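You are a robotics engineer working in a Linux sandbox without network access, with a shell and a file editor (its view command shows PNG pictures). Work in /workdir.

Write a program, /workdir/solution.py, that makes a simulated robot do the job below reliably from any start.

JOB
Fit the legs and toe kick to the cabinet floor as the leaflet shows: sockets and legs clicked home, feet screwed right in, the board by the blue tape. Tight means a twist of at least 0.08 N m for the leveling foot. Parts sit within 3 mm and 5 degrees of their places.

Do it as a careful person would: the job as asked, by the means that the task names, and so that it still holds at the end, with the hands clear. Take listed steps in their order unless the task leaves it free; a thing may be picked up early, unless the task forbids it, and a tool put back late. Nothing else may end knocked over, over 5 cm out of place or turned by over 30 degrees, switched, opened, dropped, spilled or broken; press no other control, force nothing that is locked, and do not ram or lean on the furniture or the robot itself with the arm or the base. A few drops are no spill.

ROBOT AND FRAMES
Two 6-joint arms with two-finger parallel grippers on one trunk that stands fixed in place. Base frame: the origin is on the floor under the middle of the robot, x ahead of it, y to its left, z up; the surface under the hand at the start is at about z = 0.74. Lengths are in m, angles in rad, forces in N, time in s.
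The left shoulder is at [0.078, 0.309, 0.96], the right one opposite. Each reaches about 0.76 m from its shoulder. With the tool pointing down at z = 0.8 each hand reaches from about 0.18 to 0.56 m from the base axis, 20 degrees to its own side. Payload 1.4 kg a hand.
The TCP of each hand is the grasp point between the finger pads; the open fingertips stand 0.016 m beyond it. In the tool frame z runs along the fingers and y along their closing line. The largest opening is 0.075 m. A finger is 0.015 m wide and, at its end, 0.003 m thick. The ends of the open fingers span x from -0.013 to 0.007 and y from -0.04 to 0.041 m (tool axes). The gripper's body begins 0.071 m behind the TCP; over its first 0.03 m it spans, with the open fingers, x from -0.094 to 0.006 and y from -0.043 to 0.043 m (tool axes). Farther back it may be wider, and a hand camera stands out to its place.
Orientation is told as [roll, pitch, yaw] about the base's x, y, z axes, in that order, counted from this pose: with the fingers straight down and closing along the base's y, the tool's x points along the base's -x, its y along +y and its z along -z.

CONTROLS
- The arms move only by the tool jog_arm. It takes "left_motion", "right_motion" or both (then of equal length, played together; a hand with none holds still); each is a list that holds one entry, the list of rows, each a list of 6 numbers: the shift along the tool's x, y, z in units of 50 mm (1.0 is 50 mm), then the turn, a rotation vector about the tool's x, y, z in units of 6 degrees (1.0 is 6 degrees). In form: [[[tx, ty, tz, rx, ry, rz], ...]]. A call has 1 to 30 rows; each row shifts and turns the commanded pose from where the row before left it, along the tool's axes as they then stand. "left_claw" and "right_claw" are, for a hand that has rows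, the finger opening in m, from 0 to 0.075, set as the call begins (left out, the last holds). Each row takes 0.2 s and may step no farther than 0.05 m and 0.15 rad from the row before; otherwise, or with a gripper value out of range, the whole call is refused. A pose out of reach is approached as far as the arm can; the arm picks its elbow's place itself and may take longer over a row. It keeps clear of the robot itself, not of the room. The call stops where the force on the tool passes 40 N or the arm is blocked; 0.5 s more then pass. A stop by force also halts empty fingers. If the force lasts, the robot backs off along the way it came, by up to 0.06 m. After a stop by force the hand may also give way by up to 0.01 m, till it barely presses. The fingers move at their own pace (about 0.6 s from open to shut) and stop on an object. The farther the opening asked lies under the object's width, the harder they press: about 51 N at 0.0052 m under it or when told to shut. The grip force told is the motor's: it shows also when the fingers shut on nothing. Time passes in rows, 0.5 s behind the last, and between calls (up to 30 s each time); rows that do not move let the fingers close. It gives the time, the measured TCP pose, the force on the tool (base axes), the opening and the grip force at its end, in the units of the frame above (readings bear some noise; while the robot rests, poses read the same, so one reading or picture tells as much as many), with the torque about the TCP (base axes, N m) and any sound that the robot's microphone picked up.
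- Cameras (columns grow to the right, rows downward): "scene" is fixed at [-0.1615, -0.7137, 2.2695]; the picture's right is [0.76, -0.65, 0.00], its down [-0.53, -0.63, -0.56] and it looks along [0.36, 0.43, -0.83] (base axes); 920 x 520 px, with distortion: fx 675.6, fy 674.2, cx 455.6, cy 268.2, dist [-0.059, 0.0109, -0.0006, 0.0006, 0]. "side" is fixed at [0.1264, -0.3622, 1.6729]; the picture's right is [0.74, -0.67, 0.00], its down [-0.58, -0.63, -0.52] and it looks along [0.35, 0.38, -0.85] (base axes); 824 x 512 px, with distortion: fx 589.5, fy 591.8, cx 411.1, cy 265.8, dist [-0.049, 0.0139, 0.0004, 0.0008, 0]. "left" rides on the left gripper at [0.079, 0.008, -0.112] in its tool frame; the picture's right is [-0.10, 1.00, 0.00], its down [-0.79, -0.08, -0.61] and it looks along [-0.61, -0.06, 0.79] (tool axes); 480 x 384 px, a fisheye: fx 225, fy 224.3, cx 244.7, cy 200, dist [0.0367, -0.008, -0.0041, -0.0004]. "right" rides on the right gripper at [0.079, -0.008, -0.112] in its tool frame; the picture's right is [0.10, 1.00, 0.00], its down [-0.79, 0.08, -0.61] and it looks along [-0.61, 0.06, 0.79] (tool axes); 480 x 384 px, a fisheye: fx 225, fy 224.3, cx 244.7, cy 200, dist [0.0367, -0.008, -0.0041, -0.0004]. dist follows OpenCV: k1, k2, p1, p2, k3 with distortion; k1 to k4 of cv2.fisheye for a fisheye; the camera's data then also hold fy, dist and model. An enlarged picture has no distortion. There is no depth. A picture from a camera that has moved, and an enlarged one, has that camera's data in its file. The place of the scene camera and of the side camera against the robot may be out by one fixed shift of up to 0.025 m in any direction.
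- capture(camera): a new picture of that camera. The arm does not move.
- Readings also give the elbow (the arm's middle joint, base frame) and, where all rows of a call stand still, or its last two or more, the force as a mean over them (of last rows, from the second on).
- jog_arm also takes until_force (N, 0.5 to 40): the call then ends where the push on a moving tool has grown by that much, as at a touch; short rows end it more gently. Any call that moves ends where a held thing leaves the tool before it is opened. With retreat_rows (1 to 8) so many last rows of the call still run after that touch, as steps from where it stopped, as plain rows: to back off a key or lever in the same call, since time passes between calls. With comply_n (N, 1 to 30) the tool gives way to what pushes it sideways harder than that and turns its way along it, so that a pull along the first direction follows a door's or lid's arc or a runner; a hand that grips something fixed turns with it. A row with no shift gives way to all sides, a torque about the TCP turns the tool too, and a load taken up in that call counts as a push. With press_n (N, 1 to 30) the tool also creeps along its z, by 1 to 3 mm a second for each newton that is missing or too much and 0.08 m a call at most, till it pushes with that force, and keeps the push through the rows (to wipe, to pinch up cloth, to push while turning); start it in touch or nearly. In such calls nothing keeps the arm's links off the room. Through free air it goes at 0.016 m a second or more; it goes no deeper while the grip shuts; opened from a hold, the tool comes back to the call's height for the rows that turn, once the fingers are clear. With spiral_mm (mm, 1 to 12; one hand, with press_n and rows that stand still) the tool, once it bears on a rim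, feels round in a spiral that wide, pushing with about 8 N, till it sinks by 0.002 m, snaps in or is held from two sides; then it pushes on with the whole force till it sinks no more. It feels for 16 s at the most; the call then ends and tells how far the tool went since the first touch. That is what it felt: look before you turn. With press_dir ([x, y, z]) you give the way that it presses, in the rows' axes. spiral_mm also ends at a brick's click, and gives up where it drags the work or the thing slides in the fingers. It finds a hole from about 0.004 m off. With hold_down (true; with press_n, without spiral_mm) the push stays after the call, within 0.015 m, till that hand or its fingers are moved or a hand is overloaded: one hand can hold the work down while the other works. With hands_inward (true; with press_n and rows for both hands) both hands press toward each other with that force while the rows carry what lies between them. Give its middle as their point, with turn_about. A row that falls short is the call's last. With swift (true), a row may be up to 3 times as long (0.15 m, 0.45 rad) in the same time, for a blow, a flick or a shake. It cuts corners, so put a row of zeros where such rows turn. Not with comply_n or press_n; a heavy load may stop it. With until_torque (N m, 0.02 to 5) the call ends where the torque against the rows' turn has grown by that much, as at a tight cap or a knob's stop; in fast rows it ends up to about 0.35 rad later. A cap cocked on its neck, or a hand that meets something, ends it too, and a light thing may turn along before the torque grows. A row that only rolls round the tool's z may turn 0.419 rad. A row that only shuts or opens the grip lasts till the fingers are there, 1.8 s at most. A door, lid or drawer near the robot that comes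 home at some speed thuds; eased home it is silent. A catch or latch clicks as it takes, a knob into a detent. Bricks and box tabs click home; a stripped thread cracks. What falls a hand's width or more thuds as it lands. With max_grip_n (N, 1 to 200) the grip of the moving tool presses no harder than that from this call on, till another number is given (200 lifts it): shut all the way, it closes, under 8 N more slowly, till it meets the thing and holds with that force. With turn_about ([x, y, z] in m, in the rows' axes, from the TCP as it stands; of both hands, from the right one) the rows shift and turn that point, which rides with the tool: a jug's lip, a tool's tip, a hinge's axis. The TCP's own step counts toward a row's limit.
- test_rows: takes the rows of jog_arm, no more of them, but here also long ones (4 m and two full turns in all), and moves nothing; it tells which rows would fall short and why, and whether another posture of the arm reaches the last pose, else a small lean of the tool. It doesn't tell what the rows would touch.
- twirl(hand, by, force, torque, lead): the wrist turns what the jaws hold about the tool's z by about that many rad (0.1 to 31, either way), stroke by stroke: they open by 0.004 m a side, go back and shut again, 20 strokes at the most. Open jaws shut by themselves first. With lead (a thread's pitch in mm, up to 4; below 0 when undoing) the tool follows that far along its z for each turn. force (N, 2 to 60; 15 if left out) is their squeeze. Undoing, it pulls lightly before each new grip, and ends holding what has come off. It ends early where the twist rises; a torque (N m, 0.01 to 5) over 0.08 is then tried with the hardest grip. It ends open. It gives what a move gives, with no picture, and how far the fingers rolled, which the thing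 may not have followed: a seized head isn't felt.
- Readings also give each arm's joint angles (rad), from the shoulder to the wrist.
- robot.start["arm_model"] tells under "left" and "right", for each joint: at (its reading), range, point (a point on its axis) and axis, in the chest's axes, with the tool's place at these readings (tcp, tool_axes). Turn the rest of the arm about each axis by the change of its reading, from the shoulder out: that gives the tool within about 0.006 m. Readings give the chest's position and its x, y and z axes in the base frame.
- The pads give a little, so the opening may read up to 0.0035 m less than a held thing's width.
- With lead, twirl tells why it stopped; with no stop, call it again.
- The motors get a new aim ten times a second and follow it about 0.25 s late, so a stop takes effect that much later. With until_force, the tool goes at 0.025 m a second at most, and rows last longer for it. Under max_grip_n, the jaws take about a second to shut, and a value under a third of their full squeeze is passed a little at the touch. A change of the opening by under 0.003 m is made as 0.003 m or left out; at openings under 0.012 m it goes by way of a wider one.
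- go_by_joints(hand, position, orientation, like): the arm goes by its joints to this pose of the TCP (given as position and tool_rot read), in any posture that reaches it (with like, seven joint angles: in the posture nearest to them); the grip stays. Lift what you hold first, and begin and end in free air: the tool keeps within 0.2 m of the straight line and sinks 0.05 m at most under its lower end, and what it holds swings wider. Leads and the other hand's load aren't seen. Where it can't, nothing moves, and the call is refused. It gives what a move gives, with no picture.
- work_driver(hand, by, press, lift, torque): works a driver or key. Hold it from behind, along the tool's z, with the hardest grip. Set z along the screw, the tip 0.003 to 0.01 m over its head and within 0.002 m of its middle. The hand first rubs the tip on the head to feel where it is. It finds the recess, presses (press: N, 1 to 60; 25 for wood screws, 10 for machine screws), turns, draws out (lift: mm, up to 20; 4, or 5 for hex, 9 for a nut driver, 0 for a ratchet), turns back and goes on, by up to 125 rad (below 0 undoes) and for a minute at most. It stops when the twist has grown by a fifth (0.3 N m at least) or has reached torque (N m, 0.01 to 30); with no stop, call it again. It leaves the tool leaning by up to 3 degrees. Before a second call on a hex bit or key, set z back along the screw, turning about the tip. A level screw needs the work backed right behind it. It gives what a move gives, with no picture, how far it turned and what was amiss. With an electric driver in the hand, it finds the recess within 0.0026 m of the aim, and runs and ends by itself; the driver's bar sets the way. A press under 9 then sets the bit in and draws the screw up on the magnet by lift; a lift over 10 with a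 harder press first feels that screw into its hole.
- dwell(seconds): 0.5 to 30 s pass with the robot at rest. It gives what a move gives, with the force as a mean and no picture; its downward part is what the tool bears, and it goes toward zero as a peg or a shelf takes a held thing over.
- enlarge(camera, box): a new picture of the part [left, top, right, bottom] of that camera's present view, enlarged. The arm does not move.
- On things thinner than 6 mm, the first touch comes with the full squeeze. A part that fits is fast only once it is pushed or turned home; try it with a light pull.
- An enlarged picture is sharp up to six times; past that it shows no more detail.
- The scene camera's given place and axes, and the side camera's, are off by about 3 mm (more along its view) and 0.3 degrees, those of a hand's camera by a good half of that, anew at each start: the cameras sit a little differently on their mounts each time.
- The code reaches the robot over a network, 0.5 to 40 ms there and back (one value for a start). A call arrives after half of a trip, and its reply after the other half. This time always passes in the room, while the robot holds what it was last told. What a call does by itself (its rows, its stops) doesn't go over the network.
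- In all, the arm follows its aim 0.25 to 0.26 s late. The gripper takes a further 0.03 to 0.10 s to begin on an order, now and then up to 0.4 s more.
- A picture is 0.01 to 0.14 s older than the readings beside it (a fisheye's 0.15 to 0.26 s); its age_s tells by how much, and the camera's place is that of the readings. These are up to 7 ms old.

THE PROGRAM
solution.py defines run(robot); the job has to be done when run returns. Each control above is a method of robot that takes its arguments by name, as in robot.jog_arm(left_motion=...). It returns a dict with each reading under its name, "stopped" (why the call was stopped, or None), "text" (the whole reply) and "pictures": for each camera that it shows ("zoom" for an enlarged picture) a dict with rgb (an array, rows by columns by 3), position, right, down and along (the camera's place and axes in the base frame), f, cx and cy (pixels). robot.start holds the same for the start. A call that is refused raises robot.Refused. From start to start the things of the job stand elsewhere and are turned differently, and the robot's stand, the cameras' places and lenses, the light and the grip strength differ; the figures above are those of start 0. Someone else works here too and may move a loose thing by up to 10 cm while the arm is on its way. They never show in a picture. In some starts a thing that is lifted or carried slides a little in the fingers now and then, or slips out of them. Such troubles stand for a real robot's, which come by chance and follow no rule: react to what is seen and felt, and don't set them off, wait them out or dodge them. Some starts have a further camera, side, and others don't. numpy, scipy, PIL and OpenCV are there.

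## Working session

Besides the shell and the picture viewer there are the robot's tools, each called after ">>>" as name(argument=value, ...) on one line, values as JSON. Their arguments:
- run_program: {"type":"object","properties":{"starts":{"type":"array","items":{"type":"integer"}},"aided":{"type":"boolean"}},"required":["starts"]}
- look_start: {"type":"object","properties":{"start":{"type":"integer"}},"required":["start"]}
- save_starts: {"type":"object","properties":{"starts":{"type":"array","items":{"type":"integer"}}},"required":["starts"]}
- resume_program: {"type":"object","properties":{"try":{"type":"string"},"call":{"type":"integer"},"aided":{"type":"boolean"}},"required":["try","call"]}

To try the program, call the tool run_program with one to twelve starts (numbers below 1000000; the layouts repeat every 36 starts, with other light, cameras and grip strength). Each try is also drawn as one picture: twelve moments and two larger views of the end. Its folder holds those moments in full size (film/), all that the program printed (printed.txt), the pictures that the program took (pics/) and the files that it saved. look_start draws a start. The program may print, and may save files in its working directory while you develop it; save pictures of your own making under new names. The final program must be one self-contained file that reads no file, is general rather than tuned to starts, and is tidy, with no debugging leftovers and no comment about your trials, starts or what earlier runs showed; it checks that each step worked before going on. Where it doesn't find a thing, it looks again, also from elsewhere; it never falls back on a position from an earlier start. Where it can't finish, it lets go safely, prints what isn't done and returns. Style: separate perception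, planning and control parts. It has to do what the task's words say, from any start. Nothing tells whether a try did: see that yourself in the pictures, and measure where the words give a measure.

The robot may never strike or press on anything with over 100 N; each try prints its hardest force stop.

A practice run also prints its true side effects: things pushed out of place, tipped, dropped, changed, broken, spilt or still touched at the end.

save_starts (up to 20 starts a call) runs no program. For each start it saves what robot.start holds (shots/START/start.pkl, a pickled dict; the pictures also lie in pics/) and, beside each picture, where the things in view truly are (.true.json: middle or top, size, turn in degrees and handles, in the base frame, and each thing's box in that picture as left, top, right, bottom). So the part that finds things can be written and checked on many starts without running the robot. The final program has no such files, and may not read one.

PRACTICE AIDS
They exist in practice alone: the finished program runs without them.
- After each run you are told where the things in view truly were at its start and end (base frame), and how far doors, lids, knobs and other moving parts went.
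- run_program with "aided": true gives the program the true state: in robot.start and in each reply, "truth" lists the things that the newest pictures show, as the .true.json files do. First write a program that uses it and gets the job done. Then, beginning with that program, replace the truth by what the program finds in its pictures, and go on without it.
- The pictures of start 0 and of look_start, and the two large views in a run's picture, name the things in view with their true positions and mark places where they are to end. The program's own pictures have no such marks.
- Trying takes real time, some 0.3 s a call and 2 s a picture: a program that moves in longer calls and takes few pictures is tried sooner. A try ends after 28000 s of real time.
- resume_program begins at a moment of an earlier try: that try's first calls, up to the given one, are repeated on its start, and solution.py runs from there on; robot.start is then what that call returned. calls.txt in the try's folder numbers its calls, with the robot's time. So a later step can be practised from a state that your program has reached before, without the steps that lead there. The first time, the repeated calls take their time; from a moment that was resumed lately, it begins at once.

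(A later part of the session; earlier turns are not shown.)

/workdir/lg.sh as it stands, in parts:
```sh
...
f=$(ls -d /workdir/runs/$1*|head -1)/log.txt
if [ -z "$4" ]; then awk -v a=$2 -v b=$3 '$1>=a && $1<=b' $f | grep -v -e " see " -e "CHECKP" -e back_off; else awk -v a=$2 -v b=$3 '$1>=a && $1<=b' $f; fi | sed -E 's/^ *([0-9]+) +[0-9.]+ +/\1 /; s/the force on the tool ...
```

```bash
cd /workdir && cat src/c_plan.py
```

```text
# ======================================================================================
# Planning
# ======================================================================================

SLACK = 0.08  # joint travel kept in reserve
HOVER = 30 * MM  # height from which a part is approached
CAMERA = np.array([79, 0, -112]) * MM  # about where the hand's camera sits in the tool frame


def grasp_pose(height, pitch, depth, spin=0.0):
    """The tool's pose in a part's frame when the pads touch it at that height, depth past the TCP."""
    return turn("z", spin) @ shift(0, 0, height) @ turn("y", -pitch) @ FINGERS_DOWN @ shift(1 * MM, 0, -depth)


class Grasps:
    """The ways to hold a shape. poses[hold, spin] is the tool's pose in the shape's frame.

    A hold fixes the band that is gripped and the pitch of the fingers against the shape's axis. A band is given by
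    its height, its width, the depth of the pads' touch (all in millimetres) and an extra cost. A round shape may be
    taken and set down at any spin about its axis; for another, the spin is part of the hold.
    """

    def __init__(self, shape, bands, pitches):
        holds = list(itertools.product(bands, pitches))
        poses = np.array([grasp_pose(height * MM, pitch * DEG, depth * MM, SPINS) for (height, _, depth, _), pitch in holds])
        widths, costs = np.array([(width * MM, extra) for (_, width, _, extra), _ in holds]).T
        if not shape.round:
            poses, costs, widths = poses.reshape(-1, 1, 4, 4), costs.repeat(len(SPINS)), widths.repeat(len(SPINS))
        free = []
        for pose, width in zip(poses[:, 0], widths):
            balls = hand_balls(width + 6 * MM)
            free.append((shape.distance(apply(pose, balls[:, :3])) - balls[:, 3]).min() > 1.5 * MM)
        self.poses, self.costs, self.widths = poses[free], costs[free], widths[free]
        self.blind = unit(place_of(self.poses[:, 0] @ shift(*CAMERA)) - shape.middle)[:, 2] > np.cos(15 * DEG)  # it hides its own place


SPINS = np.arange(0, 360, 15) * DEG
PITCHES = [-50, -40, -30, -20, -10, 0, 10, 20, 28, 36, 44, 50, 55, 59, 64]
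SIDEWAYS = [-135, -120, -105, -90, -75, -60, 70, 80, 90, 105, 120, 130, 140, 150]
GRASPS = {
    SOCKET: Grasps(SOCKET, [(33, 42, 6, 0), (36, 42, 9, 0.3), (16, 54, 10, 5)], PITCHES + SIDEWAYS + [180]),
    FOOT: Grasps(FOOT, [(31.5, 50.5, 5, 0), (33, 50.5, 11, 1.5), (12, 22, 10, 5)], PITCHES + SIDEWAYS + [180]),
    LEG: Grasps(LEG, [(66, 32, 7, 0), (54, 32, 7, 0.1), (36, 32, 7, 0.3), (15, 32, 7, 0.6), (60, 32, 12, 2), (28, 32, 12, 2)], PITCHES + SIDEWAYS),
    CLIP: Grasps(CLIP, [(14, 51, 7, 0), (15, 51, 11, 1.5)], PITCHES),
}
STAGES = [(x, y) for x in (-100, -50, 0, 50, 100) for y in (-85, -20, 45)] + [(-165, 0), (165, 0)]
WIDE_STAGES = [(-60, -45), (60, -45), (-60, 35), (60, 35)]
BORES = {CLIP: (21.5 * MM, 18 * MM), SOCKET: (16.4 * MM, 43 * MM), FOOT: (15.7 * MM, 38 * MM), LEG: (11.5 * MM, 80 * MM)}
BOARD_OPENING = 60 * MM
HANDLING = 4.0  # cost of setting a part down and taking it again


def squared(thing):
    """The pose of a thing; a round one that is not upright is spun so that its y axis is level."""
    axis = thing.pose[:3, 2]
    if not thing.shape.round or abs(axis[2]) > 0.97:
        return thing.pose
    return shift(*place_of(thing.pose)) @ turn("z", np.arctan2(axis[1], axis[0])) @ turn("y", np.arccos(axis[2]))


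def spun_like(pose, model):
    """The pose, spun about its z axis to come as near as it can to the model's orientation."""
    result = moved(model, np.r_[0, 0, 0, turn_between(model[:3, 2], pose[:3, 2])])
    result[:3, 3] = place_of(pose)
    return result


@dataclass
class Load:
    """A thing in the hand, with its pose in the tool frame."""
    thing: Thing
    seat: np.ndarray
    width: float


@dataclass
class Move:
    """One hand takes a thing by a grasp and brings it to the goal: its home, or else a stage on the way."""
    cost: float
    arm: object
    thing: Thing
    grasp: np.ndarray
    width: float
    goal: np.ndarray
    final: bool


def opening_for(width, tight=False):
    return min(WIDEST, width + (10 if tight else 20) * MM)


PARKED = np.array([-1.0, -0.15, 1.8, 1.25, np.pi / 2, 0.0])


def link_balls(linkage, joints):
    """Centres and radii of balls along the forearm and the wrist."""
    places = linkage.joint_places(joints)
    shares = np.array([(1, 0, 0), (0.75, 0.25, 0), (0.5, 0.5, 0), (0.25, 0.75, 0), (0, 1, 0), (0, 0, 1)])
    return shares @ places, np.full(len(shares), 42 * MM)


class Planner:
    def __init__(self, world, arms):
        self.world, self.arms = world, arms
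        self.random = np.random.default_rng(1)

    def clearance(self, arm, joints, opening, without=(), load=None, limit=40 * MM, alone=False):
        """For each row of joints, the least gap between the arm, with its load, and everything else.

        If it is to work alone, the other arm is thought to be parked.
        """
        tools = arm.linkage.true_pose(joints)
        balls = hand_balls(opening)
        balls[len(FINGER_BALLS) * 2:, 3] += 4 * MM
        if load:
            edges = load.thing.shape.edges[:, :3]
            balls = np.vstack([balls, np.pad(apply(load.seat, edges[::1 + len(edges) // 150]), ((0, 0), (0, 1)))])
        links, link_radii = link_balls(arm.linkage, joints)
        points = np.concatenate([apply(tools, balls[:, :3]), links], 1)
        radii = np.broadcast_to(np.r_[balls[:, 3], link_radii], points.shape[:2])
        heights = points[..., 2] - radii
        gaps = np.clip(heights - self.world.ground, np.minimum(heights - TABLE_Z, 3 * MM), limit)
        low, high = points.min((0, 1)), points.max((0, 1))
        for thing in self.world.things(without):
            corners = apply(thing.pose, thing.shape.corners)
            start, end = corners.min(0) - limit - 45 * MM, corners.max(0) + limit + 45 * MM
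            if (start < high).all() and (end > low).all():
                near = ((points > start) & (points < end)).all(-1)
                gap = thing.shape.distance(apply(inverse(thing.pose), points[near])) - radii[near]
                gaps[near] = np.minimum(gaps[near], gap)
        gaps = gaps.min(1)
        hand = slice(2 * len(FINGER_BALLS) - 1, -len(link_radii))
        for other in self.arms:
            joints_now = joints if other is arm else (PARKED if alone and not other.load else other.joints)[None]
            elbow, base = other.linkage.joint_places(joints_now)[:, :1], other.linkage.base
            bodies = base - [0, 0, 0.05] + np.linspace(0, 1, 5)[:, None] * (elbow - base + [0, 0, 0.05])
            if other is not arm:
                other_hand = apply(other.linkage.true_pose(joints_now), np.vstack([BODY_BALLS[[1, 10, 12, 14, 19], :3], np.zeros(3)]))
                bodies = np.concatenate([bodies, link_balls(other.linkage, joints_now)[0], other_hand], 1)
            mine = hand if other is arm else slice(hand.start, None)
            distances = np.linalg.norm(points[:, mine, None] - bodies[:, None], axis=-1) - radii[:, mine, None]
            distances[..., :2] -= 22 * MM  # the shoulder is stouter than the links
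            gaps = np.minimum(gaps, distances.min((1, 2)) - 50 * MM)
        return gaps

    def pose_costs(self, arm, tools, opening, rise, without=(), reserve=1.0):
        """Cost of having the tool at each pose and going straight up from it; infinite where that can't be.

        A plan keeps the whole reserve of joint travel and room; a move that is under way may use some of it up.
        """
        joints = arm.linkage.read_joints(np.stack([tools, shift(0, 0, rise / 2) @ tools, shift(0, 0, rise) @ tools]))
        room = arm.linkage.slack(joints).min(0)
        costs, able = np.full(room.shape, np.inf), (room > reserve * SLACK) & (tools[..., 2, 2] < -0.3)
        if able.any():
            joints = joints[:, able]
            gaps = self.clearance(arm, joints.reshape(-1, 6), opening, without, limit=12 * MM, alone=True).reshape(3, -1).min(0)
            bend = joints[..., 2].min(0) - Linkage.BEND
            lean = np.arccos(-tools[able][:, 2, 2].clip(-1, 1))
            awkward = (6 * np.maximum(0.35 - room[able], 0) ** 2 + 4 * np.maximum(0.7 - bend, 0) ** 2 + 80 * np.maximum(0.45 - bend, 0) ** 2
                       + 0.1 * joints[0, :, 5] ** 2 + 0.5 * (joints[0, :, 4] - np.pi / 2) ** 2 + (lean / (40 * DEG)) ** 2)
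            costs[able] = np.where(gaps > (3 * reserve - 1.5) * MM, awkward + ((12 * MM - gaps) / (6 * MM)) ** 2, np.inf)
        return costs

    def roomy_costs(self, arm, tools, width, rise, without=(), reserve=1.0):
        """Costs of tool poses round a thing of that width, and the opening that goes with each."""
        openings = np.array([opening_for(width), opening_for(width, tight=True)])
        costs = np.array([self.pose_costs(arm, tools, opening, rise, without, reserve) for opening in openings])
        costs[1] += 1.5
        return costs.min(0), openings[costs.argmin(0)]

    @staticmethod
    def press_costs(arm, tools, home):
        """Cost of pressing a part home with the tool at each pose: the soft wrist needs travel in hand for that."""
        joints = arm.linkage.read_joints(tools)
        aims = joints + Linkage.MOTOR_GIVE * arm.linkage.torques(joints, -28 * UP, place_of(inverse(tools) @ home))
        return 60 * np.maximum(np.maximum(aims - Linkage.HIGH, Linkage.LOW - aims)[..., 3:].max(-1) + 0.02, 0)

    def grasp_costs(self, arm, thing, pose, rise, tight=False):
        """Cost of each hold and spin on the thing, were it at the pose."""
        grasps = GRASPS[thing.shape]
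        costs = np.full(grasps.poses.shape[:2], np.inf)
        for width in np.unique(grasps.widths):
            rows = grasps.widths == width
            tools = pose @ grasps.poses[rows]
            costs[rows] = (self.roomy_costs(arm, tools, width, rise, [thing])[0] if tight else
                           self.pose_costs(arm, tools, opening_for(width), rise, [thing]))
        return costs

    def stages(self, thing, lying=False):
        """Free poses on the panel in which a part can be set down."""
        shape, poses = thing.shape, []
        if shape is BOARD:
            return [level(self.world.panel.pose, PANEL_Z)]
        tilts = [tilt for tilt in shape.tilts if 1 < tilt < 2] if lying else [0.0]
        yaws = np.arange(0, 360, 30 if lying else 360 if shape.round else 45) * DEG
        for spot, tilt, yaw in itertools.product(WIDE_STAGES if lying else STAGES, tilts, yaws):
            pose = shape.resting(apply(self.world.panel.pose, np.r_[spot, 0] * MM), PANEL_Z, tilt, yaw)
            points = apply(pose, shape.corners)
            if all(other.shape.distance(apply(inverse(other.pose), points)).min() > 20 * MM
                   for other in self.world.things([thing, self.world.panel])):
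                poses.append(pose)
        return poses

    def next_move(self, things, home, shuffle=0.0):
        """The first move on the cheapest way of one of the things to the home pose, by up to three stages; None if there is none.

        Costs are shaken by the shuffle, so that another way is tried after a setback.
        """
        sample_part, shape = things[0], things[0].shape
        grasps = GRASPS[shape]

        def table(thing, pose, rise, tight=False):
            costs = np.array([self.grasp_costs(arm, thing, pose, rise, tight) for arm in self.arms])
            return costs + shuffle * (self.random.random(costs.shape) + self.random.random(costs.shape[:2] + (1,)))

        takes = np.array([table(thing, squared(thing), HOVER, True) for thing in things]) + grasps.costs[:, None]
        goals = [home]
        fits = table(sample_part, home, DEPTH[shape] + 20 * MM, True)
        if shape in CLICKING:
            fits += [self.press_costs(arm, home @ grasps.poses, home) for arm in self.arms]
        puts = [fits.min(-1) + grasps.blind * DEPTH[shape] / (15 * MM)]
        ahead = [1.5 * puts[0]]
        for lying in (False, True):
            if (takes.min(-1)[:, None] + ahead).min() < HANDLING * (1.5 + lying):
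                break
            stages = self.stages(sample_part, lying)
            goals += stages
            puts += [table(sample_part, pose, HOVER).min(-1) + lying for pose in stages]
            ahead = np.array([1.5 * puts[0]] + [np.inf + put for put in puts[1:]])
            for _ in range(3):
                onward = (np.array(puts) + grasps.costs + ahead.min(0)).min((1, 2))
                ahead[1:] = (np.array(puts) + HANDLING + onward[:, None, None])[1:]
        totals = takes + np.min(ahead, 0)[..., None]
        if np.isinf(totals.min()):
            return None
        which, side, hold, spin = np.unravel_index(totals.argmin(), totals.shape)
        goal = np.array(ahead)[:, side, hold].argmin()
        things[which].pose = squared(things[which])
        return Move(totals.min(), self.arms[side], things[which], grasps.poses[hold, spin], grasps.widths[hold], goals[goal], goal == 0)

    def spin_for(self, arm, goal, rise, pressed=False):
        """The goal pose of the arm's load, spun as suits the arm best, and the opening with which to let go there."""
        load = arm.load
        goals = goal @ turn("z", np.arange(0, 360, 5 if load.thing.shape.round else 360) * DEG)
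        costs, openings = self.roomy_costs(arm, goals @ inverse(load.seat), load.width, rise, reserve=0.0)
        if pressed:
            costs += self.press_costs(arm, goals @ inverse(load.seat), goal)
        if np.isinf(costs.min()):
            raise Setback(f"the {load.thing.shape.name} sits awry in the hand")
        return goals[costs.argmin()], openings[costs.argmin()]

    def resting_place(self, arm):
        """The stage on which the arm can best set its load down."""
        load, spins = arm.load, turn("z", SPINS if arm.load.thing.shape.round else np.zeros(1))
        for lying in (False, True):
            stages = self.stages(load.thing, lying)
            costs = [self.roomy_costs(arm, stage @ spins @ inverse(load.seat), load.width, 22 * MM, reserve=0.3)[0].min()
                     for stage in stages]
            if np.isfinite(costs).any():
                return stages[np.argmin(costs)]
        raise Setback(f"there is no place to set the {load.thing.shape.name} down")

    def stroke(self, foot):
        """The arm, the grasp at the start and the angle of the longest clockwise stroke on a fitted foot."""
        step, best = 5 * DEG, (-np.inf,)
        spins = -np.arange(0, 4 * np.pi - 1e-6, step)
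        for arm, pitch in itertools.product(self.arms, np.arange(-20, 41, 5) * DEG):
            grasps = grasp_pose(FOOT_GRIP, pitch, 5 * MM, spins[:len(spins) // 2])
            costs = np.tile(self.pose_costs(arm, foot.pose @ grasps, opening_for(FOOT_WIDTH), 12 * MM, [foot]), 2)
            for first, count in itertools.product(range(len(grasps)), range(7, 26, 3)):
                merit = 2.5 * np.log(count - 1) - costs[first:first + count].mean() - 0.5 * costs[first:first + count].max()
                if merit > best[0]:
                    best = merit, arm, grasps[first], (count - 1) * step
        if len(best) == 1:
            raise Setback("no hand can turn the foot")
        return best[1:]

    def rake(self, things):
        """A thing, an arm, the pose in which its shut fingers hook that thing, and the shift that draws it nearer."""
        best = (np.inf,)
        for thing, arm in itertools.product(things, self.arms):
            bearing = np.arctan2(*(thing.middle - arm.linkage.base)[1::-1])
            for heading in bearing + np.array([0, -15, 15, -30, 30]) * DEG:
                outward, axis = np.array([np.cos(heading), np.sin(heading), 0]), thing.pose[:3, 2]
                if abs(axis[2]) > 0.8 and thing.shape in BORES:
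                    radius, height = BORES[thing.shape]
                    hooks = [apply(thing.pose, height * UP) - radius * outward]
                else:
                    across = unit(np.cross(axis, UP)) * np.sign(np.cross(axis, UP) @ outward)
                    hooks = [thing.middle + along * MM * axis + 16 * MM * unit(0.7 * across + UP) for along in (-25, 0, 25)]
                tools = np.array([shift(*hook) @ turn("z", heading) @ turn("y", -pitch * DEG) @ FINGERS_DOWN
                                  @ shift(-6 * MM, 0, -5 * MM) @ turn("z", roll * DEG) for hook, pitch, roll in
                                  itertools.product(hooks, (40, 48, 54, 60, 66), (-90, -60, -30, 0, 30, 60, 90))])
                for length in (70 * MM, 50 * MM, 30 * MM):
                    draw = shift(*-length * outward)
                    points = np.vstack([apply(shift(*-share * length * outward) @ thing.pose, thing.shape.corners) for share in (0.5, 1)])
                    gap = min(other.shape.distance(apply(inverse(other.pose), points)).min() for other in self.world.things([thing]))
                    costs = (sum(self.pose_costs(arm, poses, 0.0, 25 * MM, [thing]) for poses in (tools, draw @ tools))
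                             + 300 * max(8 * MM - gap, 0) - 30 * length + 4 * abs(heading - bearing) + self.random.random(len(tools)))
                    if costs.min() < best[0]:
                        best = costs.min(), thing, arm, tools[costs.argmin()], -length * outward
        if len(best) == 1:
            raise Setback(f"a {things[0].shape.name} is out of reach")
        return best[1:]

    def panel_pull(self):
        """An arm, the pose in which its shut fingers hook the panel, and the shift that brings the board's place well within reach.

        None where the panel is near enough as it lies, or has no room to move.
        """
        panel = self.world.panel
        across = panel.pose[:3, 1]
        far = min((place_of(self.world.home(BOARD, None)) - arm.linkage.base for arm in self.arms), key=np.linalg.norm) @ across
        others = np.vstack([apply(thing.pose, thing.shape.edges[:, :3]) for thing in self.world.things([panel])])
        lengths = [length for length in np.arange(min(far - 0.505, 38 * MM), 8 * MM, -5 * MM)
                   if PANEL.distance(apply(inverse(shift(*-length * across) @ panel.pose), others)).min() > 8 * MM]
        best = (np.inf,)
        for arm in self.arms if lengths else ():
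            bearing = np.arctan2(*(apply(panel.pose, np.array([0, 0.135, 0])) - arm.linkage.base)[1::-1])
            choices = np.array(list(itertools.product((-12, 0, 12), (145, 149, 153, 157), range(10, 56, 5), range(-90, 91, 30))))
            along, behind, pitch, roll = (choices * [MM, MM, DEG, DEG]).T
            tips = place_of(panel.pose @ shift(along, behind, -12 * MM))
            tools = shift(*tips.T) @ turn("z", bearing) @ turn("y", -pitch) @ FINGERS_DOWN @ shift(*-FINGERTIP) @ turn("z", roll)
            costs = self.pose_costs(arm, tools, 0.0, 25 * MM) + 100 * (behind - 0.145) + (pitch / (25 * DEG)) ** 2 + 40 * np.abs(along)
            if costs.min() < best[0]:
                best = costs.min(), arm, tools[costs.argmin()], -lengths[0] * across
        return best[1:] or None

    def board_move(self, board, home):
        """The board's move, and the skewed grasp with which it is first taken.

        Far out, the fingers can't stand parallel to the board: it is pinched askew, between the tip of one finger
        and the pad of the other, and swings into line as it rises.
        """
        best, balls = (np.inf,), hand_balls(BOARD_OPENING)
        skews, leans = np.arange(-39, 40, 3) * DEG, np.arange(-8, 8.1, 1) * DEG
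        depths = np.interp(np.abs(skews), [0, 20 * DEG], [30 * MM, 23 * MM])  # of the lower fingertip under the board's top
        pivots = shift(0, 0, 88 * MM - depths / 2)
        inward = shift(0, 0, (depths * np.cos(skews) - 12 * MM * np.abs(np.sin(skews))) / 2 - FINGERTIP[2])
        for arm, along, spin, pitch in itertools.product(self.arms, np.arange(-120, 121, 30) * MM, (0, np.pi), np.arange(-20, 61, 10) * DEG):
            hand = shift(along, 0, 0) @ grasp_pose(0, pitch, 0, spin)
            grasps, pinches = pivots @ hand @ inward, pivots @ turn("x", skews) @ hand @ inward
            takes = self.pose_costs(arm, board.pose @ pinches, BOARD_OPENING, 30 * MM, [board]) + (skews / (14 * DEG)) ** 2
            takes[(BOARD.distance(apply(pinches, balls[:, :3])) - balls[:, 3]).min(1) < 4 * MM] = np.inf
            if np.isfinite(takes.min()):
                grasp, goals = grasps[takes.argmin()], home @ turn("x", leans)
                puts = self.pose_costs(arm, goals @ grasp, 30 * MM, DEPTH[BOARD] + 8 * MM, [board]) + (leans / (2 * DEG)) ** 2
                cost = puts.min() + takes.min() + (along / (35 * MM)) ** 2 + self.random.random() / 2
                if cost < best[0]:
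                    best = cost, Move(cost, arm, board, grasp, 12 * MM, goals[puts.argmin()], True), pinches[takes.argmin()]
        if len(best) == 1:
            raise Setback("no way was found to bring the board to its place")
        return best[1:]

    def board_lean(self, arm):
        """The least lean against its home with which the arm can put in the board that it holds."""
        leans = turn("x", np.arange(-8, 8.1, 0.5) * DEG)
        tools = self.world.home(BOARD, None) @ leans @ inverse(arm.load.seat)
        costs = self.pose_costs(arm, tools, 30 * MM, DEPTH[BOARD] + 8 * MM, reserve=0.5) + (leans[:, 2, 1] / (1.5 * DEG)) ** 2
        if np.isinf(costs.min()):
            raise Setback("the board sits awry in the hand")
        return leans[costs.argmin()]

    @staticmethod
    def above(arm, tool, rise):
        """The tool's pose, raised by as much of the rise as the arm can."""
        poses = shift(0, 0, np.linspace(0, rise, 12)) @ tool
        slack = arm.linkage.slack(arm.linkage.read_joints(poses))
        return poses[np.flatnonzero(slack >= min(SLACK / 2, slack[0]))[-1]]

    def route(self, arm, goal, opening):
        """Joint angles along a free way from where the arm is to the goal's joint angles, with the gaps on it."""
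        linkage, start = arm.linkage, arm.joints

        def lifted(joints, rise, pull):
            pose = linkage.forward(joints)
            inward = unit((linkage.base - place_of(pose)) * [1, 1, 0])
            for extra in np.arange(0, 0.13, 0.02):
                result = linkage.backward(shift(*(rise * UP + (pull + extra) * inward)) @ pose)
                if linkage.slack(result) > min(SLACK, linkage.slack(joints)):
                    return result
            return joints

        def weigh(vias):
            corners = np.array([start, *vias, goal])
            way = np.vstack([np.linspace(a, b, 2 + int(np.abs(b - a).max() / 0.06 + 60 * np.linalg.norm(
                place_of(linkage.forward(a)) - place_of(linkage.forward(b)))), endpoint=False) for a, b in zip(corners, corners[1:])] + [goal])
            gaps = self.clearance(arm, way, opening, load=arm.load)
            steps = np.linalg.norm(twist_between(linkage.forward(way[:-1]), linkage.forward(way[1:])) * [1, 1, 1, 0.12, 0.12, 0.12], axis=1)
            tight = min(gaps[0] - 1.5 * MM, gaps[-1] - 1.5 * MM, 5 * MM) - gaps.min()
            return steps @ (1 + ((40 * MM - gaps[1:]) / (9 * MM)) ** 2) + (tight > 0) * (20 + 1000 * tight), way, gaps

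        ways = [weigh([])]
        if ways[0][2].min() < 35 * MM:
            lifts = [(0.04, 0), (0.08, 0), (0.13, 0), (0.08, 0.06), (0.16, 0.1)]
            ends = [[lifted(joints, *lift) for lift in lifts] for joints in (start, goal)]
            ways += [weigh([a, b]) for a, b in zip(*ends)] + [weigh([a]) for a in ends[0][:3] + ends[1][:3]]
            for _ in range(60):
                if min(way[0] for way in ways) < 20:
                    break
                a, b = (end[self.random.integers(len(lifts))] for end in ends)
                middle = np.clip((a + b) / 2 + self.random.normal(0, 0.35, 6), Linkage.LOW + SLACK, Linkage.HIGH - SLACK)
                ways.append(weigh([a, middle, b]))
        cost, way, gaps = min(ways, key=lambda way: way[0])
        if cost > 30:
            raise Setback(f"the {arm.side} arm has no free way")
        return way, gaps

    def viewpoint(self, arm, point, distance, bearing=0.0, slant=25 * DEG, roll=0.0, hiders=(), alone=True):
        """Joint angles from which the hand's camera shows the point clear of the fingers and of the hiders.

        The sight should run outward from the shoulder, turned by the bearing and slanted from the vertical.
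        """
        outward = np.arctan2(*(point - arm.linkage.base)[1::-1])
        wishes = np.array([bearing, slant, roll, distance])
        offsets = np.array(list(itertools.product(np.arange(-60, 61, 15) * DEG, np.arange(-24, 49, 8) * DEG,
                                                  np.arange(-40, 41, 20) * DEG, distance * np.array([-0.3, -0.15, 0, 0.15, 0.3, 0.5]))))
        bearings, slants, rolls, distances = (wishes + offsets).T
        cameras = (shift(*point) @ turn("z", outward + bearings) @ turn("y", -slants) @ FINGERS_DOWN @ turn("z", np.pi / 2 + rolls)
                   @ shift(0, 0, -distances) @ turn("x", -22 * DEG))
        joints = arm.linkage.read_joints(cameras @ inverse(arm.mount))
        costs = ((offsets / [45 * DEG, 20 * DEG, 40 * DEG, 0.25 * distance]) ** 2).sum(1)
        for thing in hiders:
            local = inverse(thing.pose)
            costs += 10 * (thing.shape.entry(apply(local, point), (place_of(cameras) - point) @ thing.pose[:3, :3], -10 * MM) < 1)
        able = np.flatnonzero(arm.linkage.slack(joints) > 1.5 * SLACK)
        able = able[np.argsort(costs[able])[:150]]
        if len(able):
            gaps = self.clearance(arm, joints[able], WIDEST, load=arm.load, alone=alone)
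            if gaps.max() > 25 * MM:
                best = able[np.argmax(gaps > 25 * MM)]
                return costs[best], joints[best]
        return np.inf, None
```

```bash
cd /workdir && cat src/d_act.py; grep -n -i "Setback" runs/031_start0/log.txt | cut -c1-160
```

```text
# ======================================================================================
# Control
# ======================================================================================


class Arm:
    """Moves one arm and reads its senses. aim is the pose that its motors were last told."""

    def __init__(self, robot, side):
        self.robot, self.side, self.linkage = robot, side, Linkage(side)
        self.load, self.clicks, self.pops = None, 0, 0
        self.note(robot.start)
        self.aim, self.lag, self.bend = self.read_pose, np.zeros(6), np.zeros(6)
        picture = robot.capture(camera=side)["pictures"][side]
        self.mount = inverse(self.read_pose) @ picture_pose(picture)
        self.lens = View(picture, self.linkage, self.mount, self.width)

    def call(self, control, **arguments):
        try:
            return getattr(self.robot, control)(**arguments)
        except self.robot.Refused as refusal:
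            raise Setback(f"the robot refused a call ({refusal})") from refusal

    def note(self, reply):
        def reading(name):
            return reply.get(f"{self.side}_{name}")

        self.read_pose = shift(*reading("position"))
        self.read_pose[:3, :3] = Rotation.from_euler("xyz", reading("tool_rot")).as_matrix() @ FINGERS_DOWN[:3, :3]
        self.force, self.torque = np.array(reading("mean force") or reading("force")), np.array(reading("wrist_torque"))
        self.width, self.joints = reading("width"), self.linkage.backward(self.read_pose)
        snaps, pops = (str(reply.get("heard")).count(sound) for sound in ("snap", "pop"))
        self.clicks, self.pops = self.clicks + snaps - pops, self.pops + pops

    @property
    def pose(self):
        return self.linkage.true_pose(self.joints - self.bend)

    def play(self, poses, claw=None, rest=2, **options):
        """Send the motors' aim through these poses, a row each. Returns why it stopped early, if it did."""
        corners = [self.aim, *map(self.linkage.within_reach, poses)]
        poses = [pose for start, end in zip(corners, corners[1:]) for pose in between(start, end, 45 * MM, 0.145)] or [self.aim]
        poses += poses[-1:] * rest
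        if claw is not None:
            options[f"{self.side}_claw"] = float(np.clip(claw, 0, WIDEST))
        for first in range(0, len(poses), 30):
            chunk = np.array(poses[first:first + 30])
            steps = inverse(np.concatenate([self.aim[None], chunk[:-1]])) @ chunk
            rows = np.c_[place_of(steps) / (50 * MM), rotation_vector(steps) / (6 * DEG)].round(6)
            reply = self.call("jog_arm", **{f"{self.side}_motion": [rows.tolist()]}, **options)
            self.note(reply)
            self.aim = self.read_pose if reply["stopped"] else chunk[-1]
            if reply["stopped"]:
                return reply["stopped"]
        return None

    def glide(self, aim, step=12 * MM, **options):
        """Take the motors' aim straight to a new one."""
        return self.play(between(self.aim, aim, step, 5 * step), **options)

    def reading_at(self, pose):
        return self.linkage.forward(self.linkage.read_joints(pose))

    def steer(self, pose, step=12 * MM, dip=0.0, **options):
        """Move by as much as the tool is off the pose, whatever lies between the motors' aim and their reading.

        With a dip the tool comes down from at least that far above, so that the joints' friction has the same sense each time.
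        """
        aim = moved(self.aim, twist_between(self.read_pose, self.reading_at(pose)))
        if not dip:
            return self.glide(aim, step, **options)
        above = shift(0, 0, max(dip, self.aim[2, 3] - aim[2, 3] - 3 * MM)) @ aim
        return self.play(between(self.aim, above, step, 5 * step) + between(above, aim, step, 5 * step), **options)

    def tare(self):
        """Take note of the motors' lag while the tool touches nothing. A great one means that the robot has given up the aim."""
        if np.linalg.norm(place_of(self.aim) - place_of(self.read_pose)) > 10 * MM:
            self.aim = self.read_pose
        self.lag = twist_between(self.read_pose, self.aim)

    def bear(self, poses, pushes, point, lags, **options):
        """Lead the hand through poses while it pushes with a point of its tool frame.

        The aim leads by as much as the joints give; the push is cut down where the wrist has no room for that.
        """
        aims, linkage = [], self.linkage
        for pose, push, lag in zip(poses, pushes, lags):
            joints = linkage.read_joints(pose)
            torques = linkage.torques(joints, push, point)
            room = np.where(torques > 0, linkage.HIGH - joints, joints - linkage.LOW) - 0.01
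            torques *= np.clip((room / (linkage.MOTOR_GIVE * np.abs(torques) + 1e-9))[3:].min(), 0, 1)
            self.bend = linkage.LINK_GIVE * torques
            aims.append(moved(linkage.forward(joints + linkage.MOTOR_GIVE * torques + self.bend), lag))
        return self.play(between(self.aim, aims[0], (3 + np.linalg.norm(pushes[0]) / 5) * MM, 4 * DEG) + aims[1:], **options)

    def relax(self):
        """Take the push off whatever the hand bears on."""
        for _ in range(2):
            aim, self.bend = moved(self.linkage.forward(self.joints - self.bend), self.lag), np.zeros(6)
            self.glide(aim, step=8 * MM, rest=0)

    def grip(self, force=200):
        self.play([], claw=0.0, rest=4, max_grip_n=force)

    def holds(self, width):
        return -4.5 * MM < self.width - width < 3 * MM

    def body(self):
        """The arm as things that may stand in the other camera's way."""
        links = link_balls(self.linkage, self.joints)[0]
        return [Thing(HAND, self.pose)] + [Thing(LINK, shift(*centre)) for centre in links]

    def travel(self, way, gaps, claw=None):
        """Follow a row of joint angles, slowly where the gaps are small. Returns whether the tool got to its end."""
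        self.tare()
        poses = self.linkage.forward(way)
        twists = twist_between(poses[:-1], poses[1:])
        lengths = np.maximum(np.linalg.norm(twists[:, :3], axis=1), 0.25 * np.linalg.norm(twists[:, 3:], axis=1))
        rows = np.r_[0, np.cumsum(lengths / np.clip(0.8 * np.minimum(gaps[:-1], gaps[1:]), 8 * MM, 30 * MM))]
        marks = np.linspace(0, rows[-1], 2 + int(rows[-1]))[1:]
        poses = self.linkage.forward(np.stack([np.interp(marks, rows, angles) for angles in way.T], -1))
        stopped = self.play(poses, claw)
        if stopped:
            raise Setback(f"the {self.side} arm did not get through ({stopped})")
        return np.linalg.norm(place_of(poses[-1]) - place_of(self.read_pose)) < 15 * MM

    def view(self, point=None, radius=0.0):
        """The whole picture of the hand's camera, or an enlarged one round a point."""
        if point is None:
            return View(self.call("capture", camera=self.side)["pictures"][self.side], self.linkage, self.mount, self.width)
        local = apply(inverse(self.linkage.camera_pose(self.joints, self.mount)), point)
        half = np.clip(radius * self.lens.focal[0] / np.linalg.norm(local), 30, 150)
        middle = np.clip(self.lens.pixels_of(local), half, self.lens.size - half)
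        box = [int(round(side)) for side in (*(middle - half), *(middle + half))]
        return View(self.call("enlarge", camera=self.side, box=box)["pictures"]["zoom"], self.linkage, self.mount, self.width)


class Plunge:
    """A hand's straight way down from where it is. It pushes with a point that is given in its tool frame."""

    def __init__(self, arm, point, down=-UP):
        arm.tare()
        self.arm, self.point, self.down, self.start = arm, point, down, arm.pose

    @property
    def depth(self):
        return (apply(self.arm.pose, self.point) - apply(self.start, self.point)) @ self.down

    def go(self, depth, force=0.0, asides=np.zeros((1, 3)), **options):
        """Go to a depth and push on from there; shifts to the side come with the push that it takes to slide."""
        poses = shift(*(depth * self.down + asides).T) @ self.start
        return self.arm.bear(poses, force * (self.down + asides / (6 * MM)), self.point, [self.arm.lag] * len(poses), **options)

    def press(self, force):
        """Raise the push step by step, to that force or until something clicks."""
        clicks = self.arm.clicks
        for push in np.minimum(np.arange(5, force + 10, 5), force):
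            if self.arm.clicks > clicks or self.go(self.depth, push):
                return

    def wiggle(self, force, radius):
        """Circle under a push, so that a part that bears on a rim or is wedged finds its way in."""
        share = np.linspace(0, 1, 22)[:, None]
        asides = radius * np.sin(np.pi * share) ** 0.7 * np.c_[np.cos(5 * np.pi * share), np.sin(5 * np.pi * share), 0 * share]
        self.go(self.depth, force, asides)
        self.go(self.depth, force)


class Crank:
    """A hand's clockwise swing round the axis of a foot's home, which is true to its camera's view at a few angles."""

    def __init__(self, arm, home, grasp, sweep, height):
        arm.tare()
        self.arm, self.home, self.grasp, self.sweep = arm, home, grasp, sweep
        self.point = apply(inverse(grasp), FOOT_GRIP * UP)
        self.angle, self.height, self.push, self.twists = 0.0, height, 0.0, [0.05]
        self.marks = np.linspace(0, sweep, 2 + int(sweep / (45 * DEG)))
        self.lags = np.tile(arm.lag, (len(self.marks), 1))

    def tool(self, home, angle, height):
        return home @ shift(0, 0, height) @ turn("z", -angle) @ self.grasp

    def swing(self, angle, height=None, **options):
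        """Swing to an angle, and to the grasp on a foot that stands that high over its home."""
        count, height = 2 + int(abs(angle - self.angle) / (8 * DEG)), self.height if height is None else height
        angles, heights = np.linspace((self.angle, self.height), (angle, height), count).T
        lags = np.stack([np.interp(angles, self.marks, column) for column in self.lags.T], -1)
        self.angle, self.height = angle, height
        if self.arm.bear(self.tool(self.home, angles, heights), [-self.push * UP] * count, self.point, lags, **options):
            raise Setback("the hand was stopped while it turned a foot")

    def miss(self, home):
        """The twist by which the hand is off its place round a home that its camera shows there."""
        return twist_between(self.arm.read_pose, self.arm.reading_at(self.tool(home, self.angle, self.height)))

    def rehearse(self, see_home):
        """Swing with open fingers, and learn at each mark how the aim must differ from the plan."""
        for gain, index in itertools.product((1.0, 0.5), np.roll(range(len(self.marks)), -1)):
            self.swing(self.marks[index])
            self.lags[slice(index, None) if index and gain == 1 else index] += gain * self.miss(see_home())

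    def stroke(self, steps, push):
        """Grip the foot, turn it by each of the steps under a push, let go and swing back. Notes the twist after each step."""
        first = self.angle
        self.arm.grip(12 + 1.5 * push)
        if not self.arm.holds(FOOT_WIDTH):
            raise Setback("the fingers missed the foot")
        self.push = push
        for step in steps:
            self.swing(self.angle + step, max(self.height - step * THREAD_PITCH / (2 * np.pi), 0), rest=0)
            self.twists.append(self.arm.torque[2])
        self.push = 0.0
        self.swing(self.angle - Linkage.MOTOR_GIVE[5] * max(self.twists[-1] - 0.08, 0), rest=0)
        self.swing(self.angle, claw=opening_for(FOOT_WIDTH), rest=2)
        self.swing(first)

    @property
    def added_twist(self):
        """By how much the twist has lately stood over that of the free run."""
        return np.mean(self.twists[-2:]) - np.percentile(self.twists, 30)
175: 252  351.1 PRINT Setback: a clip is not where it was.
192: 274  389.4 PRINT Setback: the right arm did not get through (stopped in row 4 (right hand): the held thing left the tool; the commanded pose is now the mea
200: 364  494.9 PRINT Setback: no clip is at hand.
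212: 396  529.9 PRINT Setback: a clip lies otherwise than it seemed.
221: 407  555.7 PRINT Setback: a clip is not where it was.
238: 435  597.3 PRINT Setback: the clip in the hand can't be made out.
247: 443  609.7 PRINT Setback: the right arm did not get through (stopped in row 4 (right hand): the held thing left the tool; the commanded pose is now the mea
257: 466  643.9 PRINT Setback: a clip lies otherwise than it seemed.
```

```bash
cd /workdir && sed -n 150,262p runs/031_start0/log.txt | sed -E 's/^ *([0-9]+) +[0-9.]+ +/\1 /; s/ +/ /g' | cut -c1-140
```

```text
227 see #108 cabinet floor m0.79 d0.79 v0.47 [0.8 1.4 -0.3][-0.0 0.2 0.1]
228 see #109 socket m0.92 d0.77 v0.85 [0.1 0.5 0.0][-0.1 -0.0 0.0]
228 gauge > [-2.2 -2.2 50.2][-0.3 3.8 -1.7] rl0.1 T:clip(2 12 69 t4 y1) socket(-1 1 9 t1 y-17)
230 see #110 cabinet floor m0.79 d0.79 v0.46 [-0.4 0.6 0.1][-0.1 -0.1 0.0]
231 see #111 socket m0.96 d0.82 v0.67 [0.2 0.3 0.0][-0.0 -0.0 0.0]
231 gauge > [1.1 -0.8 30.3][-0.2 0.4 -0.5] rl0.0 T:clip(-0 14 50 t0 y2) socket(-1 1 9 t1 y-17)
233 see #112 cabinet floor m0.79 d0.79 v0.46 [0.2 0.5 0.6][0.1 -0.1 -0.0]
234 see #113 socket m0.94 d0.85 v0.63 [0.2 0.4 0.0][-0.0 0.0 0.0]
234 gauge > [-0.5 -1.4 27.3][-0.1 0.2 -0.5] rl0.0 T:clip(1 12 47 t0 y2) socket(-1 1 9 t1 y-17)
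236 see #114 cabinet floor m0.81 d0.81 v0.46 [-0.3 -0.1 -0.4][-0.0 -0.0 0.0]
237 see #115 socket m0.94 d0.80 v0.75 [0.2 0.4 0.0][-0.0 -0.0 0.0]
237 gauge > [0.9 0.5 31.9][-0.0 0.0 -0.3] rl0.0 T:clip(-1 13 52 t0 y2) socket(-1 1 9 t1 y-17)
239 see #116 cabinet floor m0.80 d0.80 v0.46 [-0.1 0.1 0.2][0.0 -0.0 0.0]
240 see #117 socket m0.94 d0.84 v0.65 [0.2 0.4 0.0][-0.0 -0.0 0.0]
240 gauge > [-0.5 0.3 28.7][-0.1 0.1 -0.3] rl0.0 T:clip(-1 12 49 t0 y2) socket(-1 1 9 t1 y-17)
241 go > 11.7/0N d 10.2 off[0.4 -0.4 -0.0][0.0 -0.1 -0.1] F[-2. -1. 0.] T[0.03 0.06 0.01]
242 go > 29.7/0N d 28.7 off[0.2 0.1 -0.0][0.0 -0.1 -0.1] F[0. 0. 3.] T[-0.09 0.04 -0.03]
243 go > 28.7/5N d 28.3 off[0.4 0.6 -0.0][-0.2 -0.1 0.0] F[-3. -2. 8.] T[ 0.01 -0.05 -0.02]
244 go > 28.3/5N d 28.1 off[0.3 0.9 -0.0][-0.2 -0.1 0.0] F[-2. -1. 7.] T[ 0. -0.05 0.01]
244 let_go right 0.0710
249 see #118 cabinet floor m0.82 d0.82 v0.47 [0.2 -0.0 0.8][0.0 -0.1 0.0]
250 see #119 clip m0.88 d0.82 v0.76 [0.2 0.6 0.7][-0.3 0.3 2.4]
250 CHECKPOINT clip left tape-side
250 take right clip@[345.7 -249.5 753.9]/0 c8.1 lean0 al0 stage[363.5 69.5 758.0]
252 see #120 clip m0.12 d0.09 v0.93 [-24.7 -18.4 -3.4][-0.6 0.9 8.3]
252 PRINT Setback: a clip is not where it was.
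252 back_off left
254 back_off right
256 check_panel
260 see #121 cabinet floor m1.00 d1.00 v0.81 [0.6 -2.6 -0.3][-0.2 0.1 0.0]
260 check_panel > [450.1 115.0 757.7]-91.3
260 CHECKPOINT clip left tape-side
260 find_missing
264 take right clip@[361.2 -326.2 754.6]/0 c10.5 lean10 al10 stage[364.0 67.0 758.0]
266 see #124 clip m0.97 d0.91 v1.00 [-0.6 1.4 -0.7][-0.1 -0.0 -0.1]
268 see #125 clip m0.99 d0.92 v1.00 [-0.3 1.2 -0.4][-0.1 0.0 0.3]
270 see #126 clip m0.99 d0.91 v1.00 [0.2 0.6 0.2][-0.0 -0.0 -0.0]
270 close_in > [-0.3 0.2 0.2][0.1 -0.3 0.3]
271 grip > w 50.0
273 seat 0.0 True [0.0 0.1 0.1][-0.1 0.4 -0.4] T[-6.0 14.0 0.5] t0/1
273 set_down right
274 ! 4 (right hand): the held thing left the tool; the commanded | None 
274 PRINT Setback: the right arm did not get through (stopped in row 4 (right hand): the held thing left the tool; the commanded pose is now
274 back_off left
276 back_off right
278 check_panel
281 see #128 cabinet floor m1.00 d1.00 v0.81 [1.6 -2.5 0.9][-0.3 -0.0 -0.2]
281 check_panel > [451.7 112.6 758.9]-91.5
281 CHECKPOINT clip left tape-side
281 find_missing
364 PRINT Setback: no clip is at hand.
364 back_off left
366 back_off right
368 check_panel
370 see #188 cabinet floor m1.00 d1.00 v0.81 [-1.7 2.1 0.2][-0.1 0.1 0.2]
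370 check_panel > [450.0 114.7 758.2]-91.3
370 CHECKPOINT clip left tape-side
372 see #189 cabinet floor m0.89 d0.89 v0.52 [0.9 1.0 0.1][-0.0 0.1 -0.1]
373 see #190 clip m0.18 d0.18 v1.00 [0.5 -0.1 11.3][-0.3 -3.8 -4.3]
373 find_missing
394 take right clip@[428.0 -342.8 756.4]/0 c13.3 lean0 al0 stage[364.7 67.7 758.0]
396 see #207 clip m0.62 d0.52 v1.00 [-0.6 2.1 1.9][0.1 0.0 0.8]
396 PRINT Setback: a clip lies otherwise than it seemed.
396 back_off left
398 back_off right
400 check_panel
404 see #208 cabinet floor m1.00 d1.00 v0.81 [-0.7 -1.1 0.1][-0.2 0.1 0.1]
404 check_panel > [450.2 114.7 758.1]-91.3
404 CHECKPOINT clip left tape-side
404 rake clip@[426.6 -343.4 755.5]/179 right
407 see #209 clip m0.24 d0.22 v0.94 [-4.3 3.4 -2.1][0.4 0.0 -7.5]
407 PRINT Setback: a clip is not where it was.
407 back_off left
409 back_off right
411 check_panel
414 see #210 cabinet floor m1.00 d1.00 v0.81 [-0.3 0.6 -0.4][-0.1 0.1 0.1]
414 check_panel > [449.9 115.3 757.6]-91.2
414 CHECKPOINT clip left tape-side
414 find_missing
426 take right clip@[427.8 -342.8 756.6]/0 c18.2 lean0 al0 stage[427.8 15.7 758.0]
428 see #219 clip m0.53 d0.47 v1.00 [-0.6 1.5 2.0][0.1 0.0 -0.3]
430 see #220 clip m0.55 d0.48 v0.93 [-0.1 1.5 0.8][0.2 0.0 0.2]
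432 see #221 clip m0.56 d0.48 v0.99 [0.2 0.2 0.1][0.0 0.0 -0.1]
432 close_in > [0.6 -0.3 0.2][-0.2 0.2 0.4]
433 grip > w 50.8
435 see #222 clip m0.50 d0.41 v0.59 [-0.2 0.4 0.7][0.0 0.1 -3.4]
435 see #222 clip m0.63 d0.44 v0.58 [-0.7 0.5 1.2][0.6 -1.3 -4.5]
435 seat 0.0 False [0.0 0.0 0.0][0.0 -0.0 -0.0] T[-4.6 14.2 -8.6] t168/0
435 PRINT Setback: the clip in the hand can't be made out.
435 back_off left
437 back_off right
439 check_panel
441 see #223 cabinet floor m1.00 d1.00 v0.81 [-0.0 -0.4 -0.1][-0.2 0.1 -0.0]
441 check_panel > [449.9 114.9 757.9]-91.3
441 put_aside right
441 set_down right
443 ! 4 (right hand): the held thing left the tool; the commanded | None 
443 PRINT Setback: the right arm did not get through (stopped in row 4 (right hand): the held thing left the tool; the commanded pose is now
443 back_off left
445 back_off right
447 check_panel
450 see #224 cabinet floor m1.00 d1.00 v0.80 [0.0 0.1 0.2][-0.2 0.1 0.0]
450 check_panel > [450.0 115.0 758.2]-91.2
450 CHECKPOINT clip left tape-side
450 find_missing
464 take right clip@[410.1 -373.3 756.7]/1 c15.3 lean1 al0 stage[363.9 66.8 758.0]
466 see #235 clip m0.52 d0.46 v1.00 [-2.4 0.4 1.8][0.0 0.1 -0.1]
466 PRINT Setback: a clip lies otherwise than it seemed.
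466 back_off left
468 back_off right
471 PRINT Not done: the clip at the left tape-side hole.
471 PRINT Not done: the leg at the right tape-side hole.
471 PRINT Not done: the leg at the left tape-side hole.
```

```bash
cd /workdir && grep -l "held thing left" runs/0*/log.txt runs/0*/printed.txt 2>/dev/null | xargs -n1 dirname | sort -u | while read d; do if [ -f $d/log.txt ]; then echo "== $d takes $(grep -c ' take ' $d/log.txt)"; awk '/ take /{t=$0} /grip >/{g=$0} /! .*held thing left/{print t; print "      ", g, "|", $1, $4,$5}' $d/log.txt | sed -E 's/ +/ /g' | cut -c1-130; fi; done; for d in runs/029* runs/030* runs/031*; do echo -n "$(basename $d):$(grep -c ' take ' $d/log.txt) "; done
```

```text
== runs/025_start3 takes 10
 325 368.1 take right clip@[545.8 -374.2 754.1]/0 c7.5 lean0 al0 stage[287.4 50.7 758.0]
 333 383.5 grip > w 49.0 | 334 5 (right
 337 389.8 take right clip@[535.6 -371.9 745.9]/2 c13.5 lean2 al0 stage[355.1 4.3 758.0]
 345 403.7 grip > w 49.9 | 348 8 (right
== runs/029_start0 takes 16
1127 1545.7 take right foot@[761.2 -202.1 757.9]/1 c7.4 lean55 al55 final
 1272 1804.2 grip > w 23.9 | 1273 12 (left
1127 1545.7 take right foot@[761.2 -202.1 757.9]/1 c7.4 lean55 al55 final
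 1274 1809.0 grip > w 14.1 | 1278 6 (left
== runs/029_start3 takes 19
 261 337.8 take left clip@[290.3 1.1 775.1]/1 c1.1 lean1 al0 final
 267 355.5 grip > w 50.2 | 270 9 (left
== runs/031_start0 takes 10
 264 372.8 take right clip@[361.2 -326.2 754.6]/0 c10.5 lean10 al10 stage[364.0 67.0 758.0]
 271 385.8 grip > w 50.0 | 274 4 (right
 426 581.2 take right clip@[427.8 -342.8 756.6]/0 c18.2 lean0 al0 stage[427.8 15.7 758.0]
 433 595.2 grip > w 50.8 | 443 4 (right
== runs/031_start23 takes 14
 362 538.8 take left leg@[469.6 522.1 756.9]/90 c6.3 lean30 al60 final
 369 554.8 grip > w 30.2 | 372 6 (left
== runs/031_start5 takes 21
 216 299.3 take right clip@[603.4 -327.6 754.8]/0 c2.8 lean20 al20 final
 224 314.0 grip > w 50.0 | 227 8 (right
029_start0:16 029_start23:14 029_start25:22 029_start3:19 029_start4:17 029_start5:23 030_start25:0 030_start37:0 030_start38:0 030_start42:0 030_start44:0 030_start46:0 030_start47:0 030_start51:0 030_start53:0 030_start57:0 030_start63:0 030_start64:0 031_start0:10 031_start21:10 031_start23:14 031_start25:19 031_start27:16 031_start5:21 
```

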